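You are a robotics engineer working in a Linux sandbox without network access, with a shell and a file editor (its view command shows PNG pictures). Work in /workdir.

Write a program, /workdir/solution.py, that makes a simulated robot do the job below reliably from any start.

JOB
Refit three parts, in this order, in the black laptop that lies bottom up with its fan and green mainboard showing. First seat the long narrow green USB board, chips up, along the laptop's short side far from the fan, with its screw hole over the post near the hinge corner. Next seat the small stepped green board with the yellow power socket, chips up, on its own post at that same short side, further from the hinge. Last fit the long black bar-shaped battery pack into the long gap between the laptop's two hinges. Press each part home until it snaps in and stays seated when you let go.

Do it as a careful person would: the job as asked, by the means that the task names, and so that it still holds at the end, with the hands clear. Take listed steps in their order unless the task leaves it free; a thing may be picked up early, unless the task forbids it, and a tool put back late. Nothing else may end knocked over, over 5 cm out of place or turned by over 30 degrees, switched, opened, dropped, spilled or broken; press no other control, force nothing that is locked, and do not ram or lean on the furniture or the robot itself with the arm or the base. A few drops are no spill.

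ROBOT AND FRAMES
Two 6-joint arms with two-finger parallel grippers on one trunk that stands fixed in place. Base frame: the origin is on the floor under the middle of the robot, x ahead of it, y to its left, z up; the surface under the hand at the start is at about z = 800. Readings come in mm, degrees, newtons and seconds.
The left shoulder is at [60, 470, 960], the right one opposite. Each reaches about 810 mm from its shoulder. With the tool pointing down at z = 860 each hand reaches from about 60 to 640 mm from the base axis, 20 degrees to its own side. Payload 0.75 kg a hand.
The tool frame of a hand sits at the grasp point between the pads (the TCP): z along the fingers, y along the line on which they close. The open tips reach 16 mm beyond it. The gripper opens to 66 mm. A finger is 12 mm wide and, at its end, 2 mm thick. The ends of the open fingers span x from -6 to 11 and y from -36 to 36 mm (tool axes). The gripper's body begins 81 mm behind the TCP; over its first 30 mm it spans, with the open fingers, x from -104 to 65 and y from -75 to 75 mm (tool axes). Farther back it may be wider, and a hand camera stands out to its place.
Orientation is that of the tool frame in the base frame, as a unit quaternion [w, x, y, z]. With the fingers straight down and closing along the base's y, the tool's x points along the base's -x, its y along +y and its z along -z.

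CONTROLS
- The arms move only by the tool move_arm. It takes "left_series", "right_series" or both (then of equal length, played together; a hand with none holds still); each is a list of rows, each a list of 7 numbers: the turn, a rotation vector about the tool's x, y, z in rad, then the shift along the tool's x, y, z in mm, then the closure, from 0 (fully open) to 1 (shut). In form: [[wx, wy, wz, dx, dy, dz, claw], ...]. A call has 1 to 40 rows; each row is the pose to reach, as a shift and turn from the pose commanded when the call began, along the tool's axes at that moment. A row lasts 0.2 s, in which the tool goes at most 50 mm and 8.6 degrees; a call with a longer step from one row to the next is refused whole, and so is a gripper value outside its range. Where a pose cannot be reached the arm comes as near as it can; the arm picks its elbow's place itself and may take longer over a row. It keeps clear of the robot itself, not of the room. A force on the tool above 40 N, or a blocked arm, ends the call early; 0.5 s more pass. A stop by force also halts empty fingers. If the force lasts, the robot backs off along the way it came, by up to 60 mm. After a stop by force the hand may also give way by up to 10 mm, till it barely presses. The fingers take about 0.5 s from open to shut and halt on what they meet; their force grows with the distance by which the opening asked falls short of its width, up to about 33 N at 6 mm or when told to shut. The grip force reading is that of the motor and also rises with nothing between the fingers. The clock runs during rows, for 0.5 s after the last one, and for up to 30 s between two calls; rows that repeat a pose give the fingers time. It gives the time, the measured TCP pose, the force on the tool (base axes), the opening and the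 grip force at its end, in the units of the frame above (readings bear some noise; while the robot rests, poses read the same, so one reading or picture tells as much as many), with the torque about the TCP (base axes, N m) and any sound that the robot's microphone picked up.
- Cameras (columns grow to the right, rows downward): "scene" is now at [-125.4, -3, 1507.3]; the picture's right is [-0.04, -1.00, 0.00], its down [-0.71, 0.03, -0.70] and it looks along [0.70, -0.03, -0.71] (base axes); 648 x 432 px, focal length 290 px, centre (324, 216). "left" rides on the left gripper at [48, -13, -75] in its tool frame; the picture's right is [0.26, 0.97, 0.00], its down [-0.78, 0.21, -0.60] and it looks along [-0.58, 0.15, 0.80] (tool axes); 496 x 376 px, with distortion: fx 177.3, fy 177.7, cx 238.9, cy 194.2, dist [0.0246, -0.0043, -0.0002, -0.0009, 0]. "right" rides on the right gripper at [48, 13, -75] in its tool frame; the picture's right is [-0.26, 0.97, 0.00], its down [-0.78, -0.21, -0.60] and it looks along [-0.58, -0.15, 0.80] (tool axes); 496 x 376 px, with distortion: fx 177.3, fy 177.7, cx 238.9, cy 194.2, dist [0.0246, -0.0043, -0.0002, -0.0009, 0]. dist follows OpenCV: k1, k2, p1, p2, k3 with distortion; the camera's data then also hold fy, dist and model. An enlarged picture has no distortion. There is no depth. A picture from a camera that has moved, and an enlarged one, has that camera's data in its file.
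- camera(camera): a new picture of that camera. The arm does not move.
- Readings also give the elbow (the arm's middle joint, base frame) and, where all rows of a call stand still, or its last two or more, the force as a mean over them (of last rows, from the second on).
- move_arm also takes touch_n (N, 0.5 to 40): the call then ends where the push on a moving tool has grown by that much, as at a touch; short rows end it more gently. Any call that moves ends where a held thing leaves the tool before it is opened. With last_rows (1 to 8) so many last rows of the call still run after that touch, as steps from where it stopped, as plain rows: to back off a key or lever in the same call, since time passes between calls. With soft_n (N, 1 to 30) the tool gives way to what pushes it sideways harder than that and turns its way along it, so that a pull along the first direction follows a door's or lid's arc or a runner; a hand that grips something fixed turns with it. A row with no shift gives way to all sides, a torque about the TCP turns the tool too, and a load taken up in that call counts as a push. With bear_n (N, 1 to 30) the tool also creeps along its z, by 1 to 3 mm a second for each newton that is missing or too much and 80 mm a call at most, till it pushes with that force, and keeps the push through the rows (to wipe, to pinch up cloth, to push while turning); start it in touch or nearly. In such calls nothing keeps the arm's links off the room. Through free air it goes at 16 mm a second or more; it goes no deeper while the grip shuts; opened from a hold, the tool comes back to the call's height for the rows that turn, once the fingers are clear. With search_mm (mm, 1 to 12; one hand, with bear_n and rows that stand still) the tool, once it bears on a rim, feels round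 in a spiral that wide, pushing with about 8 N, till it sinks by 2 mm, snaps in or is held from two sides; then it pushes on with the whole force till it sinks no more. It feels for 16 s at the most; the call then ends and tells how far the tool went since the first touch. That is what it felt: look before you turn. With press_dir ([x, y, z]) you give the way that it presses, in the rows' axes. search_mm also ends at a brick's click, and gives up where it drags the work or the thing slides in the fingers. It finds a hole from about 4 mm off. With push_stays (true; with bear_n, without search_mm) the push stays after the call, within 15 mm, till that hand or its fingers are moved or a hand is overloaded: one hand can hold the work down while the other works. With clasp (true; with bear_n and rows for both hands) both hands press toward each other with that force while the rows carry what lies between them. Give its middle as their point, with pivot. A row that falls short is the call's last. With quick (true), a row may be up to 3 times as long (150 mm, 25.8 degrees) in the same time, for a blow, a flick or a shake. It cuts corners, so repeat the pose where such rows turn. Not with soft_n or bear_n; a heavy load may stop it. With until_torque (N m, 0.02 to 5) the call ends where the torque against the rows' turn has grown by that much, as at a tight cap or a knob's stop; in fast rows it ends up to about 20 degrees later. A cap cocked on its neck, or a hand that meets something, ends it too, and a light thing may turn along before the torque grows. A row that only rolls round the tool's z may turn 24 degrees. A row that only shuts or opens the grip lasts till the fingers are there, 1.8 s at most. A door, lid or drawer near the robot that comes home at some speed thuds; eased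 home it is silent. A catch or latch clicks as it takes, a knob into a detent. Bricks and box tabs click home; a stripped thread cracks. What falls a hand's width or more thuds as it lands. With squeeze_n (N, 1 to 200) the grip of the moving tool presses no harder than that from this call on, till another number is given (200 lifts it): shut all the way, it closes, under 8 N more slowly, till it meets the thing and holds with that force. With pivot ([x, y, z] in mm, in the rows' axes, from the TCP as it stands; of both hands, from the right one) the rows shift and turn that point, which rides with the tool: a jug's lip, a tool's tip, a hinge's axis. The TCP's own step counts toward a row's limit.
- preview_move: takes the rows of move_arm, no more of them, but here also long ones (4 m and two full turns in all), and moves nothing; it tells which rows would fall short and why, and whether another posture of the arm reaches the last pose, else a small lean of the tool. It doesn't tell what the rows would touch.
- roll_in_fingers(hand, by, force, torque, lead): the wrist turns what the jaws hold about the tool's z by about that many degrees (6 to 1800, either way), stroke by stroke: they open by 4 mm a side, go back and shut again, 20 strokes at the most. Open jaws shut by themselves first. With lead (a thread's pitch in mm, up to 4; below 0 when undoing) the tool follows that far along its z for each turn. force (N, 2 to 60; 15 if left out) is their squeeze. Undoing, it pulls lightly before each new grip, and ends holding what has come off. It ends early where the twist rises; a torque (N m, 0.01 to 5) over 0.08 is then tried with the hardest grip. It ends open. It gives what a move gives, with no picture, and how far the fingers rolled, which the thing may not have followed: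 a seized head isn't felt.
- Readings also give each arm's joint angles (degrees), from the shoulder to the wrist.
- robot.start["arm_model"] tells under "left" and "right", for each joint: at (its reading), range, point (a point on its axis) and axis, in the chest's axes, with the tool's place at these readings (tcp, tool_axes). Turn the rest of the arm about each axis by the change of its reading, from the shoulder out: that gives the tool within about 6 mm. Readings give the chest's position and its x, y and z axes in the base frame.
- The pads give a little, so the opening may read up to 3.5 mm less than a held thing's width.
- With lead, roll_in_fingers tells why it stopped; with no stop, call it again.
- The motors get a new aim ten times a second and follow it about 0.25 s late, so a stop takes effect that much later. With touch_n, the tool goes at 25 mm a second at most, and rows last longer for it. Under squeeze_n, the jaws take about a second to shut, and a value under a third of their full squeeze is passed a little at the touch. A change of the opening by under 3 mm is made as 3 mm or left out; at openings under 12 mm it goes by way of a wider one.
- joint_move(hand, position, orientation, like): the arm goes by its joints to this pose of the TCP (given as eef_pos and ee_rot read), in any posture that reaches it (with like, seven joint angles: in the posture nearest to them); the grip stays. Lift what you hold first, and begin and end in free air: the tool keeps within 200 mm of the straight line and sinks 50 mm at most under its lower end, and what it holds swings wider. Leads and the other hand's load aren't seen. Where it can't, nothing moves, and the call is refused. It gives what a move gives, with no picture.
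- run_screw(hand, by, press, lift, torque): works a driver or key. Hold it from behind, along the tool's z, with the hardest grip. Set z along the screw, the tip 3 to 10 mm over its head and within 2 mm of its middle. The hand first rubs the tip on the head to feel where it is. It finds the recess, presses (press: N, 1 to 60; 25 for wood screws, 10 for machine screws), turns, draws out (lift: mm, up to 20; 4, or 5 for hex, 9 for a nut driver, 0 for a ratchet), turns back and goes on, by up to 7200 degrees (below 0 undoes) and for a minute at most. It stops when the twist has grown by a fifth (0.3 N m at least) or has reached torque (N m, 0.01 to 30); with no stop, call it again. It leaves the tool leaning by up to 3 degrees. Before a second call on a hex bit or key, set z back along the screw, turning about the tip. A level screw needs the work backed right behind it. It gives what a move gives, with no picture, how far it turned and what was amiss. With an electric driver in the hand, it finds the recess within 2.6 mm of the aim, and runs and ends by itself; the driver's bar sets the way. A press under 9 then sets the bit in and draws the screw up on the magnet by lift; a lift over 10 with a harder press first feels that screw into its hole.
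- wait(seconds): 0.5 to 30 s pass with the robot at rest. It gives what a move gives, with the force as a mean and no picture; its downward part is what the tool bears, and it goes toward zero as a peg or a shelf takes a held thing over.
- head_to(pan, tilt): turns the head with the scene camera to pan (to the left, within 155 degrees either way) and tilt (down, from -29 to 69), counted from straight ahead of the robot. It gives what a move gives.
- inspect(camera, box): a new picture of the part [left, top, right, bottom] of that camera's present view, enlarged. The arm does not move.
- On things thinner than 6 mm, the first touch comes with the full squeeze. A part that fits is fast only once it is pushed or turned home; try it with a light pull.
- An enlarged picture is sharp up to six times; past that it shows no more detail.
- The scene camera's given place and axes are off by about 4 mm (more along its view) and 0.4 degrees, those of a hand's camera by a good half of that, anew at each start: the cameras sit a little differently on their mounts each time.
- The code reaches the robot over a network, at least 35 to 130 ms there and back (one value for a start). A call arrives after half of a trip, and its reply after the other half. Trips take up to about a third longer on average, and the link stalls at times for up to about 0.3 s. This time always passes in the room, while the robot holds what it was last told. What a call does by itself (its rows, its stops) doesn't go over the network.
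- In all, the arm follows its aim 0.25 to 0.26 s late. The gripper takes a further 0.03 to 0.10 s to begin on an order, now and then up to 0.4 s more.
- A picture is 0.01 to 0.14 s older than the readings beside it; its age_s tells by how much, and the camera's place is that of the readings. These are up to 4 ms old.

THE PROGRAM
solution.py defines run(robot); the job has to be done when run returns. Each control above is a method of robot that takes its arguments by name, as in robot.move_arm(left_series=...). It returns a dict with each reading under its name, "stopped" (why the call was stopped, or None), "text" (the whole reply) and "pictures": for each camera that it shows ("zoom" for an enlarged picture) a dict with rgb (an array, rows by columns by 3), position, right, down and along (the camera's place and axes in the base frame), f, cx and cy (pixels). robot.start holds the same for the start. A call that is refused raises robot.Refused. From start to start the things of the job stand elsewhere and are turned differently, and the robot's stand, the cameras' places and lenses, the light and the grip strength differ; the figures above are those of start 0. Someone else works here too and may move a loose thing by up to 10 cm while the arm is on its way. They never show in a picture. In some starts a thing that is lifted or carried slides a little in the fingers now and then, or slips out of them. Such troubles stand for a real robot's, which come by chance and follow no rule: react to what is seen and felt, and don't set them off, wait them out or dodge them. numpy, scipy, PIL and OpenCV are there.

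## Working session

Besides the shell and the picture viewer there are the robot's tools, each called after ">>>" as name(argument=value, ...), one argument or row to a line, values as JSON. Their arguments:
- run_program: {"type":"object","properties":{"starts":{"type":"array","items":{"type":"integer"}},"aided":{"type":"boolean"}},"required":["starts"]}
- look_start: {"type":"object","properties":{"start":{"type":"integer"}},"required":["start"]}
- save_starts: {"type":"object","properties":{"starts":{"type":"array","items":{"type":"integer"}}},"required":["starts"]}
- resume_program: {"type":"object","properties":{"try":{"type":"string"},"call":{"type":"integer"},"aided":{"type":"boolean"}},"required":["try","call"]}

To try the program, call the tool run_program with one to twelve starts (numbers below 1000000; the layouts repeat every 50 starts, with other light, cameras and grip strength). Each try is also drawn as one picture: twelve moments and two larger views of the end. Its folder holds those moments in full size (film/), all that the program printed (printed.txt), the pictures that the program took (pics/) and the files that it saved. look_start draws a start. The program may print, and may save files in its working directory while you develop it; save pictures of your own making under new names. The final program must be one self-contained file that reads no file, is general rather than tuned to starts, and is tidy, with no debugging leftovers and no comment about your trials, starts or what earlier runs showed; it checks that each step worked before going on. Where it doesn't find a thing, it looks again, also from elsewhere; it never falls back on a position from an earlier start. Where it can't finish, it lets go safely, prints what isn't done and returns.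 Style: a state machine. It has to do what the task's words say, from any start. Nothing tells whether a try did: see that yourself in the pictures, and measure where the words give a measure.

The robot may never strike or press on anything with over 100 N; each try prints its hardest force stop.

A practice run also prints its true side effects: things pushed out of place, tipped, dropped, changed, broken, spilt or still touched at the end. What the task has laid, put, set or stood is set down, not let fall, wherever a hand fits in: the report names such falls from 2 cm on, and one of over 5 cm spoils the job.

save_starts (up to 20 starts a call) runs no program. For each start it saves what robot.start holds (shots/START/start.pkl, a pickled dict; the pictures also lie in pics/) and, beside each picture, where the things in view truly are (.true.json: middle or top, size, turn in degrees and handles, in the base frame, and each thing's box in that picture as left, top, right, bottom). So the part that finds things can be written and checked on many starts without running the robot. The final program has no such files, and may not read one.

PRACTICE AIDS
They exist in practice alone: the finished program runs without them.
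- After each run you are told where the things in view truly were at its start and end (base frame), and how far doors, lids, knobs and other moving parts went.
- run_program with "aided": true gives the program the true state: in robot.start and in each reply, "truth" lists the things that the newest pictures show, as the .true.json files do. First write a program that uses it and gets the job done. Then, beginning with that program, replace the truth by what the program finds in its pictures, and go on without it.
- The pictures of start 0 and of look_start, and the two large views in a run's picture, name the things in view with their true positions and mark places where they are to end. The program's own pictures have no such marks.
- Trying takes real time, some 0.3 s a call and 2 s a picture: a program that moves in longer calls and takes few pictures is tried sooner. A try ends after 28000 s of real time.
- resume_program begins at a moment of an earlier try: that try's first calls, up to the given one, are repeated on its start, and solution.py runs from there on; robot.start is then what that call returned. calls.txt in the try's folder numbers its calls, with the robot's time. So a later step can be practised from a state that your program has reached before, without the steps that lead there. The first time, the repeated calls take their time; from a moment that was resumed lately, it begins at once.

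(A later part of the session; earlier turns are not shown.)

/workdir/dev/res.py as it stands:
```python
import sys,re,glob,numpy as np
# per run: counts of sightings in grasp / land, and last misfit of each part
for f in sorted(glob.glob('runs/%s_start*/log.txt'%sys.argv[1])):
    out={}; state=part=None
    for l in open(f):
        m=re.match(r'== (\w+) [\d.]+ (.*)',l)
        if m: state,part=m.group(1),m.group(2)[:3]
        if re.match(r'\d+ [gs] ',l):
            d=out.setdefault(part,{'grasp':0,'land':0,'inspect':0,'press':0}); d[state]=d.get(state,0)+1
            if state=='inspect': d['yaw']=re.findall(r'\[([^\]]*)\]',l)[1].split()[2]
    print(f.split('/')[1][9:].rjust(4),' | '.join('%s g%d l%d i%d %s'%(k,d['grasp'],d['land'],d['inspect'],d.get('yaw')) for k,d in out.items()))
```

>>> run_program(
  starts=[402,405,407,415,419,422,424,428,431,434,436,438],
)

```text
start 402: the program ran to its end; ended at 314 s after 222 calls; force stops 0; side effects: none; picture: runs/087_start402/film.png
truly, at the start (base frame, mm): opened laptop middle [523.0, 130.0, 814.0], turned -93.0 degrees; usb board middle [460.0, -149.0, 803.0], turned -90.0 degrees; laptop battery pack middle [333.0, 150.0, 809.0], turned -90.0 degrees; power jack board middle [579.0, -142.0, 803.0], turned -90.0 degrees; cooling fan middle [496.0, 243.0, 814.0], turned to -0.0 degrees (shut 0.0, open 360.0); laptop lid middle [531.0, 130.0, 803.0], turned to -0.0 degrees (shut 0.0, open 135.0); wireless card middle [662.0, -298.0, 801.0], turned -78.0 degrees; clock battery middle [584.0, 291.0, 819.0], turned -93.0 degrees
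truly, at the end (base frame, mm): opened laptop middle [523.0, 131.0, 814.0], turned -93.0 degrees; cooling fan middle [496.0, 244.0, 814.0], turned to 0.0 degrees (shut 0.0, open 360.0); clock battery middle [583.0, 292.0, 819.0], turned -93.0 degrees; wireless card middle [662.0, -298.0, 801.0], turned -78.0 degrees; laptop battery pack middle [423.0, 136.0, 816.0], turned -93.0 degrees; laptop lid middle [532.0, 130.0, 803.0], turned to -0.0 degrees (shut 0.0, open 135.0); usb board middle [460.0, -17.0, 815.0], turned -93.0 degrees; power jack board middle [538.0, -24.0, 814.0], turned -95.0 degrees; nylon spudger middle [607.0, 670.0, 802.0], turned -89.0 degrees; dust brush middle [635.0, 675.0, 808.0], turned -86.0 degrees; red tester screwdriver middle [801.0, -388.0, 811.0], turned -123.0 degrees
truly, parts that move: cooling fan turns from 0 (shut) to 360 (open) degrees: -0 at the start, -0 to -0 on the way, 0 at the end; laptop lid turns from 0 (shut) to 135 (open) degrees: -0 at the start, -0 to -0 on the way, -0 at the end; right top drawer slides from 0 (shut) to 340 (open) mm: 0 at the start, 0 to 0 on the way, 0 at the end
carry: the right arm was stopped: stopped in row 8 (right hand): the held thing left the tool; the commanded pose is now the measured one
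the power socket board lies loose
land: the right arm was stopped: stopped in row 3 (right hand): the held thing left the tool; the commanded pose is now the measured one
All three parts are seated.

start 405: the program ran to its end; ended at 311 s after 259 calls; force stops 0; side effects: none; picture: runs/087_start405/film.png
truly, at the start (base frame, mm): opened laptop middle [461.0, 73.0, 814.0], turned -101.0 degrees; laptop battery pack middle [283.0, 150.0, 809.0], turned -90.0 degrees; usb board middle [410.0, -149.0, 803.0], turned -90.0 degrees; cooling fan middle [449.0, 189.0, 814.0], turned to -0.0 degrees (shut 0.0, open 360.0); laptop lid middle [469.0, 71.0, 803.0], turned to -0.0 degrees (shut 0.0, open 135.0); power jack board middle [528.0, -142.0, 803.0], turned -90.0 degrees; clock battery middle [543.0, 224.0, 819.0], turned -101.0 degrees; wireless card middle [612.0, -298.0, 801.0], turned -78.0 degrees
truly, at the end (base frame, mm): opened laptop middle [461.0, 73.0, 814.0], turned -101.0 degrees; clock battery middle [543.0, 224.0, 819.0], turned -101.0 degrees; cooling fan middle [449.0, 189.0, 814.0], turned to 0.0 degrees (shut 0.0, open 360.0); wireless card middle [612.0, -298.0, 801.0], turned -78.0 degrees; power jack board middle [455.0, -83.0, 814.0], turned -100.0 degrees; usb board middle [379.0, -65.0, 815.0], turned -100.0 degrees; laptop battery pack middle [362.0, 92.0, 816.0], turned -100.0 degrees; nylon spudger middle [557.0, 669.0, 802.0], turned -89.0 degrees; red tester screwdriver middle [750.0, -388.0, 811.0], turned -123.0 degrees; laptop lid middle [469.0, 71.0, 803.0], turned to -0.0 degrees (shut 0.0, open 135.0); dust brush middle [585.0, 675.0, 808.0], turned -86.0 degrees; bottom cover middle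 [794.0, 481.0, 843.0], turned -165.0 degrees; old laptop middle [781.0, 529.0, 823.0], turned -85.0 degrees; old laptop lid middle [780.0, 529.0, 804.0], turned to -0.0 degrees (shut 0.0, open 130.0)
truly, parts that move: cooling fan turns from 0 (shut) to 360 (open) degrees: -0 at the start, -0 to -0 on the way, 0 at the end; laptop lid turns from 0 (shut) to 135 (open) degrees: -0 at the start, -0 to -0 on the way, -0 at the end; old laptop lid turns from 0 (shut) to 130 (open) degrees: -0 at the start, -0 to -0 on the way, -0 at the end; right top drawer slides from 0 (shut) to 340 (open) mm: 0 at the start, 0 to 0 on the way, 0 at the end
carry: the right arm was stopped: stopped in row 8 (right hand): the held thing left the tool; the commanded pose is now the measured one
the power socket board lies loose
All three parts are seated.

start 407: the program ran to its end; ended at 255 s after 205 calls; force stops 0; side effects: none; picture: runs/087_start407/film.png
truly, at the start (base frame, mm): opened laptop middle [513.0, 98.0, 814.0], turned -93.0 degrees; laptop battery pack middle [333.0, 150.0, 809.0], turned -90.0 degrees; cooling fan middle [486.0, 211.0, 814.0], turned to -0.0 degrees (shut 0.0, open 360.0); laptop lid middle [521.0, 98.0, 803.0], turned to -0.0 degrees (shut 0.0, open 135.0); usb board middle [460.0, -149.0, 803.0], turned -90.0 degrees; black aerial lead middle [507.0, -1.0, 811.0]; grey aerial lead middle [513.0, -3.0, 811.0]; clock battery middle [574.0, 259.0, 819.0], turned -93.0 degrees; power jack board middle [579.0, -142.0, 803.0], turned -90.0 degrees
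truly, at the end (base frame, mm): opened laptop middle [512.0, 99.0, 814.0], turned -93.0 degrees; cooling fan middle [486.0, 212.0, 814.0], turned to 0.0 degrees (shut 0.0, open 360.0); clock battery middle [573.0, 259.0, 819.0], turned -93.0 degrees; wireless card middle [662.0, -298.0, 801.0], turned -78.0 degrees; usb board middle [449.0, -49.0, 815.0], turned -93.0 degrees; power jack board middle [527.0, -56.0, 814.0], turned -95.0 degrees; laptop battery pack middle [412.0, 104.0, 816.0], turned -94.0 degrees; laptop lid middle [521.0, 98.0, 803.0], turned to -0.0 degrees (shut 0.0, open 135.0); nylon spudger middle [607.0, 670.0, 802.0], turned -89.0 degrees; dust brush middle [635.0, 675.0, 808.0], turned -86.0 degrees; red tester screwdriver middle [801.0, -388.0, 811.0], turned -123.0 degrees
truly, parts that move: cooling fan turns from 0 (shut) to 360 (open) degrees: -0 at the start, -0 to -0 on the way, 0 at the end; laptop lid turns from 0 (shut) to 135 (open) degrees: -0 at the start, -0 to -0 on the way, -0 at the end; right top drawer slides from 0 (shut) to 340 (open) mm: 0 at the start, 0 to 0 on the way, 0 at the end
All three parts are seated.

start 415: the program ran to its end; ended at 298 s after 233 calls; force stops 0; side effects: none; picture: runs/087_start415/film.png
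truly, at the start (base frame, mm): opened laptop middle [491.0, 102.0, 814.0], turned -91.0 degrees; laptop battery pack middle [333.0, 150.0, 809.0], turned -90.0 degrees; cooling fan middle [460.0, 214.0, 814.0], turned to -0.0 degrees (shut 0.0, open 360.0); laptop lid middle [500.0, 102.0, 803.0], turned to -0.0 degrees (shut 0.0, open 135.0); clock battery middle [546.0, 265.0, 819.0], turned -91.0 degrees; usb board middle [460.0, -149.0, 803.0], turned -90.0 degrees; power jack board middle [578.0, -142.0, 803.0], turned -90.0 degrees
truly, at the end (base frame, mm): opened laptop middle [491.0, 102.0, 814.0], turned -91.0 degrees; clock battery middle [546.0, 265.0, 819.0], turned -91.0 degrees; cooling fan middle [460.0, 214.0, 814.0], turned to 0.0 degrees (shut 0.0, open 360.0); wireless card middle [662.0, -298.0, 801.0], turned -78.0 degrees; usb board middle [433.0, -48.0, 815.0], turned -91.0 degrees; power jack board middle [511.0, -52.0, 814.0], turned -91.0 degrees; laptop battery pack middle [391.0, 104.0, 816.0], turned -91.0 degrees; laptop lid middle [499.0, 102.0, 803.0], turned to -0.0 degrees (shut 0.0, open 135.0); red tester screwdriver middle [800.0, -388.0, 811.0], turned -123.0 degrees; dust brush middle [635.0, 675.0, 808.0], turned -86.0 degrees
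truly, parts that move: cooling fan turns from 0 (shut) to 360 (open) degrees: -0 at the start, -0 to -0 on the way, 0 at the end; laptop lid turns from 0 (shut) to 135 (open) degrees: -0 at the start, -0 to -0 on the way, -0 at the end; right top drawer slides from 0 (shut) to 340 (open) mm: 0 at the start, 0 to 0 on the way, 0 at the end
carry: the right arm was stopped: stopped in row 7 (right hand): the held thing left the tool; the commanded pose is now the measured one
All three parts are seated.

start 419: the program ran to its end; ended at 238 s after 191 calls; force stops 0; side effects: none; picture: runs/087_start419/film.png
truly, at the start (base frame, mm): opened laptop middle [480.0, 135.0, 814.0], turned -79.0 degrees; usb board middle [410.0, -99.0, 803.0], turned -90.0 degrees; laptop battery pack middle [283.0, 200.0, 809.0], turned -90.0 degrees; cooling fan middle [427.0, 238.0, 814.0], turned to -0.0 degrees (shut 0.0, open 360.0); power jack board middle [528.0, -92.0, 803.0], turned -90.0 degrees; laptop lid middle [488.0, 136.0, 803.0], turned to -0.0 degrees (shut 0.0, open 135.0); clock battery middle [501.0, 306.0, 819.0], turned -79.0 degrees; wireless card middle [612.0, -248.0, 801.0], turned -78.0 degrees
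truly, at the end (base frame, mm): opened laptop middle [480.0, 135.0, 814.0], turned -79.0 degrees; clock battery middle [501.0, 306.0, 819.0], turned -79.0 degrees; cooling fan middle [427.0, 238.0, 814.0], turned to 0.0 degrees (shut 0.0, open 360.0); wireless card middle [612.0, -248.0, 801.0], turned -78.0 degrees; laptop lid middle [488.0, 137.0, 803.0], turned to -0.0 degrees (shut 0.0, open 135.0); laptop battery pack middle [381.0, 116.0, 816.0], turned -79.0 degrees; usb board middle [454.0, -24.0, 815.0], turned -80.0 degrees; red tester screwdriver middle [750.0, -338.0, 811.0], turned -123.0 degrees; power jack board middle [531.0, -12.0, 814.0], turned -80.0 degrees; nylon spudger middle [557.0, 719.0, 802.0], turned -89.0 degrees; bottom cover middle [794.0, 531.0, 843.0], turned -165.0 degrees
truly, parts that move: cooling fan turns from 0 (shut) to 360 (open) degrees: -0 at the start, -0 to -0 on the way, 0 at the end; laptop lid turns from 0 (shut) to 135 (open) degrees: -0 at the start, -0 to -0 on the way, -0 at the end; right top drawer slides from 0 (shut) to 340 (open) mm: 0 at the start, 0 to 0 on the way, 0 at the end; middle top drawer slides from 0 (shut) to 340 (open) mm: 0 at the start, 0 to 0 on the way, 0 at the end
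All three parts are seated.

start 422: the program ran to its end; ended at 223 s after 179 calls; force stops 0; side effects: none; picture: runs/087_start422/film.png
truly, at the start (base frame, mm): opened laptop middle [439.0, 77.0, 814.0], turned -88.0 degrees; usb board middle [410.0, -149.0, 803.0], turned -90.0 degrees; laptop battery pack middle [283.0, 150.0, 809.0], turned -90.0 degrees; cooling fan middle [401.0, 187.0, 814.0], turned to -0.0 degrees (shut 0.0, open 360.0); laptop lid middle [448.0, 77.0, 803.0], turned to -0.0 degrees (shut 0.0, open 135.0); power jack board middle [528.0, -142.0, 803.0], turned -90.0 degrees; black aerial lead middle [443.0, -22.0, 811.0]; grey aerial lead middle [449.0, -24.0, 811.0]; clock battery middle [484.0, 243.0, 819.0], turned -88.0 degrees; wireless card middle [612.0, -298.0, 801.0], turned -78.0 degrees
truly, at the end (base frame, mm): opened laptop middle [439.0, 77.0, 814.0], turned -88.0 degrees; clock battery middle [484.0, 243.0, 819.0], turned -88.0 degrees; wireless card middle [612.0, -298.0, 801.0], turned -78.0 degrees; cooling fan middle [401.0, 187.0, 814.0], turned to 0.0 degrees (shut 0.0, open 360.0); power jack board middle [469.0, -76.0, 814.0], turned -87.0 degrees; usb board middle [390.0, -77.0, 815.0], turned -87.0 degrees; grey aerial lead middle [449.0, -24.0, 811.0]; red tester screwdriver middle [750.0, -388.0, 811.0], turned -123.0 degrees; laptop lid middle [447.0, 77.0, 803.0], turned to -0.0 degrees (shut 0.0, open 135.0); laptop battery pack middle [339.0, 73.0, 816.0], turned -87.0 degrees; nylon spudger middle [557.0, 669.0, 802.0], turned -89.0 degrees; dust brush middle [585.0, 675.0, 808.0], turned -86.0 degrees; bottom cover middle [794.0, 481.0, 843.0], turned -165.0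 degrees; old laptop middle [781.0, 529.0, 823.0], turned -85.0 degrees
truly, parts that move: cooling fan turns from 0 (shut) to 360 (open) degrees: -0 at the start, -0 to -0 on the way, 0 at the end; laptop lid turns from 0 (shut) to 135 (open) degrees: -0 at the start, -0 to -0 on the way, -0 at the end; old laptop lid turns from 0 (shut) to 130 (open) degrees: -0 at the start, -0 to -0 on the way, -0 at the end; right top drawer slides from 0 (shut) to 340 (open) mm: 0 at the start, 0 to 0 on the way, 0 at the end; middle top drawer slides from 0 (shut) to 340 (open) mm: 0 at the start, 0 to 0 on the way, 0 at the end
All three parts are seated.

start 424: the program ran to its end; ended at 228 s after 182 calls; force stops 0; side effects: none; picture: runs/087_start424/film.png
truly, at the start (base frame, mm): opened laptop middle [472.0, 98.0, 814.0], turned -91.0 degrees; laptop battery pack middle [283.0, 150.0, 809.0], turned -90.0 degrees; cooling fan middle [441.0, 210.0, 814.0], turned to -0.0 degrees (shut 0.0, open 360.0); laptop lid middle [481.0, 98.0, 803.0], turned to -0.0 degrees (shut 0.0, open 135.0); usb board middle [410.0, -149.0, 803.0], turned -90.0 degrees; clock battery middle [526.0, 261.0, 819.0], turned -91.0 degrees; power jack board middle [528.0, -142.0, 803.0], turned -90.0 degrees; wireless card middle [612.0, -298.0, 801.0], turned -78.0 degrees
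truly, at the end (base frame, mm): opened laptop middle [472.0, 98.0, 814.0], turned -91.0 degrees; clock battery middle [526.0, 261.0, 819.0], turned -91.0 degrees; cooling fan middle [440.0, 210.0, 814.0], turned to 0.0 degrees (shut 0.0, open 360.0); wireless card middle [612.0, -298.0, 801.0], turned -78.0 degrees; usb board middle [415.0, -52.0, 815.0], turned -90.0 degrees; power jack board middle [493.0, -56.0, 814.0], turned -93.0 degrees; laptop battery pack middle [371.0, 100.0, 816.0], turned -90.0 degrees; laptop lid middle [480.0, 98.0, 803.0], turned to -0.0 degrees (shut 0.0, open 135.0); red tester screwdriver middle [750.0, -388.0, 811.0], turned -123.0 degrees; nylon spudger middle [557.0, 669.0, 802.0], turned -89.0 degrees; dust brush middle [585.0, 675.0, 808.0], turned -86.0 degrees; bottom cover middle [794.0, 481.0, 843.0], turned -165.0 degrees; old laptop middle [781.0, 529.0, 823.0], turned -85.0 degrees
truly, parts that move: cooling fan turns from 0 (shut) to 360 (open) degrees: -0 at the start, -0 to -0 on the way, 0 at the end; laptop lid turns from 0 (shut) to 135 (open) degrees: -0 at the start, -0 to -0 on the way, -0 at the end; right top drawer slides from 0 (shut) to 340 (open) mm: 0 at the start, 0 to 0 on the way, 0 at the end
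All three parts are seated.

start 428: the program ran to its end; ended at 215 s after 172 calls; force stops 0; side effects: none; picture: runs/087_start428/film.png
truly, at the start (base frame, mm): opened laptop middle [541.0, 31.0, 814.0], turned -85.0 degrees; laptop battery pack middle [333.0, 100.0, 809.0], turned -90.0 degrees; cooling fan middle [498.0, 139.0, 814.0], turned to -0.0 degrees (shut 0.0, open 360.0); usb board middle [460.0, -199.0, 803.0], turned -90.0 degrees; laptop lid middle [549.0, 32.0, 803.0], turned to -0.0 degrees (shut 0.0, open 135.0); clock battery middle [578.0, 199.0, 819.0], turned -85.0 degrees; black aerial lead middle [550.0, -68.0, 811.0]; grey aerial lead middle [556.0, -70.0, 811.0]; power jack board middle [578.0, -192.0, 803.0], turned -90.0 degrees
truly, at the end (base frame, mm): opened laptop middle [541.0, 31.0, 814.0], turned -85.0 degrees; usb board middle [500.0, -125.0, 815.0], turned -85.0 degrees; clock battery middle [578.0, 199.0, 819.0], turned -85.0 degrees; wireless card middle [662.0, -348.0, 801.0], turned -78.0 degrees; power jack board middle [578.0, -120.0, 814.0], turned -85.0 degrees; cooling fan middle [498.0, 139.0, 814.0], turned to -0.0 degrees (shut 0.0, open 360.0); nylon spudger middle [607.0, 619.0, 802.0], turned -89.0 degrees; dust brush middle [635.0, 625.0, 808.0], turned -86.0 degrees; laptop battery pack middle [441.0, 22.0, 816.0], turned -84.0 degrees; red tester screwdriver middle [800.0, -438.0, 811.0], turned -123.0 degrees; laptop lid middle [549.0, 32.0, 803.0], turned to -0.0 degrees (shut 0.0, open 135.0)
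truly, parts that move: cooling fan turns from 0 (shut) to 360 (open) degrees: -0 at the start, -0 to -0 on the way, -0 at the end; laptop lid turns from 0 (shut) to 135 (open) degrees: -0 at the start, -0 to -0 on the way, -0 at the end; right top drawer slides from 0 (shut) to 340 (open) mm: 0 at the start, 0 to 0 on the way, 0 at the end
All three parts are seated.

start 431: the program ran to its end; ended at 303 s after 241 calls; force stops 0; side effects: none; picture: runs/087_start431/film.png
truly, at the start (base frame, mm): opened laptop middle [567.0, 103.0, 814.0], turned -86.0 degrees; usb board middle [510.0, -199.0, 803.0], turned -90.0 degrees; laptop battery pack middle [383.0, 100.0, 809.0], turned -90.0 degrees; nylon spudger middle [657.0, 619.0, 802.0], turned -89.0 degrees; dust brush middle [685.0, 625.0, 808.0], turned -86.0 degrees; left top drawer middle [520.0, 601.0, 635.0], slid to 0.0 (shut 0.0, open 360.0); power jack board middle [628.0, -192.0, 803.0], turned -90.0 degrees; microfibre cloth middle [699.0, 822.0, 803.0], its own corners [[621.0, 898.0, 803.0], [624.0, 750.0, 803.0], [772.0, 749.0, 803.0], [769.0, 897.0, 803.0]], 100% lying open; laptop lid middle [576.0, 103.0, 803.0], turned to -0.0 degrees (shut 0.0, open 135.0)
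truly, at the end (base frame, mm): opened laptop middle [567.0, 103.0, 814.0], turned -86.0 degrees; cooling fan middle [526.0, 212.0, 814.0], turned to 0.0 degrees (shut 0.0, open 360.0); wireless card middle [712.0, -348.0, 801.0], turned -78.0 degrees; usb board middle [522.0, -51.0, 815.0], turned -87.0 degrees; laptop battery pack middle [467.0, 97.0, 816.0], turned -86.0 degrees; power jack board middle [600.0, -49.0, 814.0], turned -87.0 degrees; laptop lid middle [575.0, 104.0, 803.0], turned to -0.0 degrees (shut 0.0, open 135.0); nylon spudger middle [657.0, 619.0, 802.0], turned -89.0 degrees; dust brush middle [685.0, 625.0, 808.0], turned -86.0 degrees
truly, parts that move: left top drawer slides from 0 (shut) to 360 (open) mm: 0 at the start, 0 to 0 on the way, 0 at the end; laptop lid turns from 0 (shut) to 135 (open) degrees: -0 at the start, -0 to -0 on the way, -0 at the end; cooling fan turns from 0 (shut) to 360 (open) degrees: -0 at the start, -0 to -0 on the way, 0 at the end; right top drawer slides from 0 (shut) to 340 (open) mm: 0 at the start, 0 to 0 on the way, 0 at the end
carry: the right arm was stopped: stopped in row 7 (right hand): the held thing left the tool; the commanded pose is now the measured one
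All three parts are seated.

start 434: the program ran to its end; ended at 224 s after 183 calls; force stops 0; side effects: none; picture: runs/087_start434/film.png
truly, at the start (base frame, mm): opened laptop middle [518.0, 33.0, 814.0], turned -85.0 degrees; laptop battery pack middle [333.0, 100.0, 809.0], turned -90.0 degrees; usb board middle [460.0, -199.0, 803.0], turned -90.0 degrees; cooling fan middle [476.0, 141.0, 814.0], turned to -0.0 degrees (shut 0.0, open 360.0); power jack board middle [578.0, -192.0, 803.0], turned -90.0 degrees; laptop lid middle [526.0, 34.0, 803.0], turned to -0.0 degrees (shut 0.0, open 135.0); black aerial lead middle [526.0, -66.0, 811.0]; grey aerial lead middle [532.0, -68.0, 811.0]; clock battery middle [556.0, 200.0, 819.0], turned -85.0 degrees; wireless card middle [662.0, -348.0, 801.0], turned -78.0 degrees
truly, at the end (base frame, mm): opened laptop middle [518.0, 33.0, 814.0], turned -85.0 degrees; usb board middle [475.0, -122.0, 815.0], turned -85.0 degrees; clock battery middle [556.0, 200.0, 819.0], turned -85.0 degrees; power jack board middle [554.0, -118.0, 814.0], turned -85.0 degrees; wireless card middle [662.0, -348.0, 801.0], turned -78.0 degrees; cooling fan middle [476.0, 141.0, 814.0], turned to 0.0 degrees (shut 0.0, open 360.0); nylon spudger middle [607.0, 619.0, 802.0], turned -89.0 degrees; dust brush middle [635.0, 625.0, 808.0], turned -86.0 degrees; laptop battery pack middle [418.0, 25.0, 816.0], turned -85.0 degrees; laptop lid middle [526.0, 34.0, 803.0], turned to -0.0 degrees (shut 0.0, open 135.0); red tester screwdriver middle [800.0, -438.0, 811.0], turned -123.0 degrees
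truly, parts that move: cooling fan turns from 0 (shut) to 360 (open) degrees: -0 at the start, -0 to -0 on the way, 0 at the end; laptop lid turns from 0 (shut) to 135 (open) degrees: -0 at the start, -0 to -0 on the way, -0 at the end; right top drawer slides from 0 (shut) to 340 (open) mm: 0 at the start, 0 to 0 on the way, 0 at the end
All three parts are seated.

start 436: the program ran to its end; ended at 335 s after 294 calls; force stops 0; side effects: none; picture: runs/087_start436/film.png
truly, at the start (base frame, mm): opened laptop middle [560.0, 172.0, 814.0], turned -91.0 degrees; laptop battery pack middle [383.0, 150.0, 809.0], turned -90.0 degrees; black aerial lead middle [558.0, 73.0, 811.0]; usb board middle [510.0, -149.0, 803.0], turned -90.0 degrees; grey aerial lead middle [563.0, 70.0, 811.0]; cooling fan middle [529.0, 284.0, 814.0], turned to -0.0 degrees (shut 0.0, open 360.0); laptop lid middle [569.0, 172.0, 803.0], turned to -0.0 degrees (shut 0.0, open 135.0); clock battery middle [615.0, 335.0, 819.0], turned -91.0 degrees; power jack board middle [628.0, -142.0, 803.0], turned -90.0 degrees
truly, at the end (base frame, mm): opened laptop middle [560.0, 172.0, 814.0], turned -91.0 degrees; cooling fan middle [529.0, 284.0, 814.0], turned to 0.0 degrees (shut 0.0, open 360.0); clock battery middle [615.0, 335.0, 819.0], turned -91.0 degrees; laptop battery pack middle [460.0, 174.0, 816.0], turned -91.0 degrees; laptop lid middle [568.0, 172.0, 803.0], turned to -0.0 degrees (shut 0.0, open 135.0); wireless card middle [712.0, -298.0, 801.0], turned -78.0 degrees; black aerial lead middle [558.0, 73.0, 811.0]; grey aerial lead middle [563.0, 71.0, 811.0]; nylon spudger middle [657.0, 669.0, 802.0], turned -89.0 degrees; usb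 board middle [502.0, 22.0, 815.0], turned -93.0 degrees; power jack board middle [580.0, 18.0, 814.0], turned -92.0 degrees; dust brush middle [685.0, 675.0, 808.0], turned -86.0 degrees
truly, parts that move: cooling fan turns from 0 (shut) to 360 (open) degrees: -0 at the start, -0 to -0 on the way, 0 at the end; laptop lid turns from 0 (shut) to 135 (open) degrees: -0 at the start, -0 to -0 on the way, -0 at the end; right top drawer slides from 0 (shut) to 340 (open) mm: 0 at the start, 0 to 0 on the way, 0 at the end
All three parts are seated.

start 438: the program ran to its end; ended at 215 s after 188 calls; force stops 0; side effects: none; picture: runs/087_start438/film.png
truly, at the start (base frame, mm): opened laptop middle [563.0, 99.0, 814.0], turned -86.0 degrees; laptop battery pack middle [383.0, 150.0, 809.0], turned -90.0 degrees; usb board middle [510.0, -149.0, 803.0], turned -90.0 degrees; cooling fan middle [523.0, 208.0, 814.0], turned to -0.0 degrees (shut 0.0, open 360.0); grey aerial lead middle [575.0, -2.0, 811.0]; laptop lid middle [571.0, 100.0, 803.0], turned to -0.0 degrees (shut 0.0, open 135.0); power jack board middle [629.0, -142.0, 803.0], turned -90.0 degrees; clock battery middle [605.0, 266.0, 819.0], turned -86.0 degrees
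truly, at the end (base frame, mm): opened laptop middle [563.0, 99.0, 814.0], turned -87.0 degrees; cooling fan middle [523.0, 208.0, 814.0], turned to 0.0 degrees (shut 0.0, open 360.0); clock battery middle [605.0, 266.0, 819.0], turned -87.0 degrees; usb board middle [517.0, -55.0, 815.0], turned -86.0 degrees; laptop battery pack middle [463.0, 93.0, 816.0], turned -86.0 degrees; wireless card middle [712.0, -298.0, 801.0], turned -78.0 degrees; power jack board middle [596.0, -53.0, 814.0], turned -82.0 degrees; laptop lid middle [571.0, 100.0, 803.0], turned to -0.0 degrees (shut 0.0, open 135.0); nylon spudger middle [657.0, 670.0, 802.0], turned -89.0 degrees
truly, parts that move: cooling fan turns from 0 (shut) to 360 (open) degrees: -0 at the start, -0 to -0 on the way, 0 at the end; laptop lid turns from 0 (shut) to 135 (open) degrees: -0 at the start, -0 to -0 on the way, -0 at the end; right top drawer slides from 0 (shut) to 340 (open) mm: 0 at the start, 0 to 0 on the way, 0 at the end
All three parts are seated.
```

```bash
cd /workdir && python3 dev/res.py 087 && grep -c "heard: snap" runs/087_start*/log.txt | tr '\n' ' ' | sed 's/runs.087_start//g; s/.log.txt//g'; echo; grep -l "heard:.*pop" runs/08[5-7]_start*/log.txt; cp -r src old/src13; ./mk && cp solution.py old/solution_088.py && awk 'length>120{print FNR}' solution.py; grep -n "dbg\|pickle\|open(" solution.py; tail -5 solution.py
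```

```text
 402 USB g6 l4 i2 -0.3 | pow g13 l3 i3 -1.9 | bat g7 l5 i1 0.4
 405 USB g6 l4 i2 0.2 | pow g26 l8 i3 0.4 | bat g9 l10 i1 0.4
 407 USB g6 l7 i2 0.3 | pow g6 l5 i2 -2. | bat g7 l9 i1 -0.3
 415 USB g14 l5 i2 -0.1 | pow g7 l5 i2 -0.2 | bat g7 l7 i1 0.4
 419 USB g8 l5 i2 -0.2 | pow g8 l4 i2 -0.9 | bat g7 l7 i1 0.2
 422 USB g7 l3 i2 0.7 | pow g8 l3 i2 0.7 | bat g7 l8 i1 0.3
 424 USB g6 l6 i2 1.2 | pow g7 l5 i2 -2.6 | bat g7 l5 i1 0.5
 428 USB g7 l3 i2 -0.1 | pow g8 l5 i2 0. | bat g6 l4 i1 0.4
 431 USB g14 l4 i2 -0.9 | pow g8 l5 i2 -0.5 | bat g6 l10 i1 0.2
 434 USB g7 l4 i2 -0.1 | pow g6 l7 i2 0.3 | bat g6 l7 i1 0.3
 436 USB g11 l7 i2 -2.2 | pow g12 l11 i2 -1. | bat g10 l14 i1 0.2
 438 USB g7 l6 i2 0.3 | pow g8 l3 i2 4.7 | bat g7 l12 i1 0.1
402:3 405:3 407:3 415:3 419:3 422:3 424:3 428:3 431:3 434:3 436:3 438:3 
        return self.part.misfit(inv(self.seat) @ self.place)


def run(robot):
    Job(robot).run()
```

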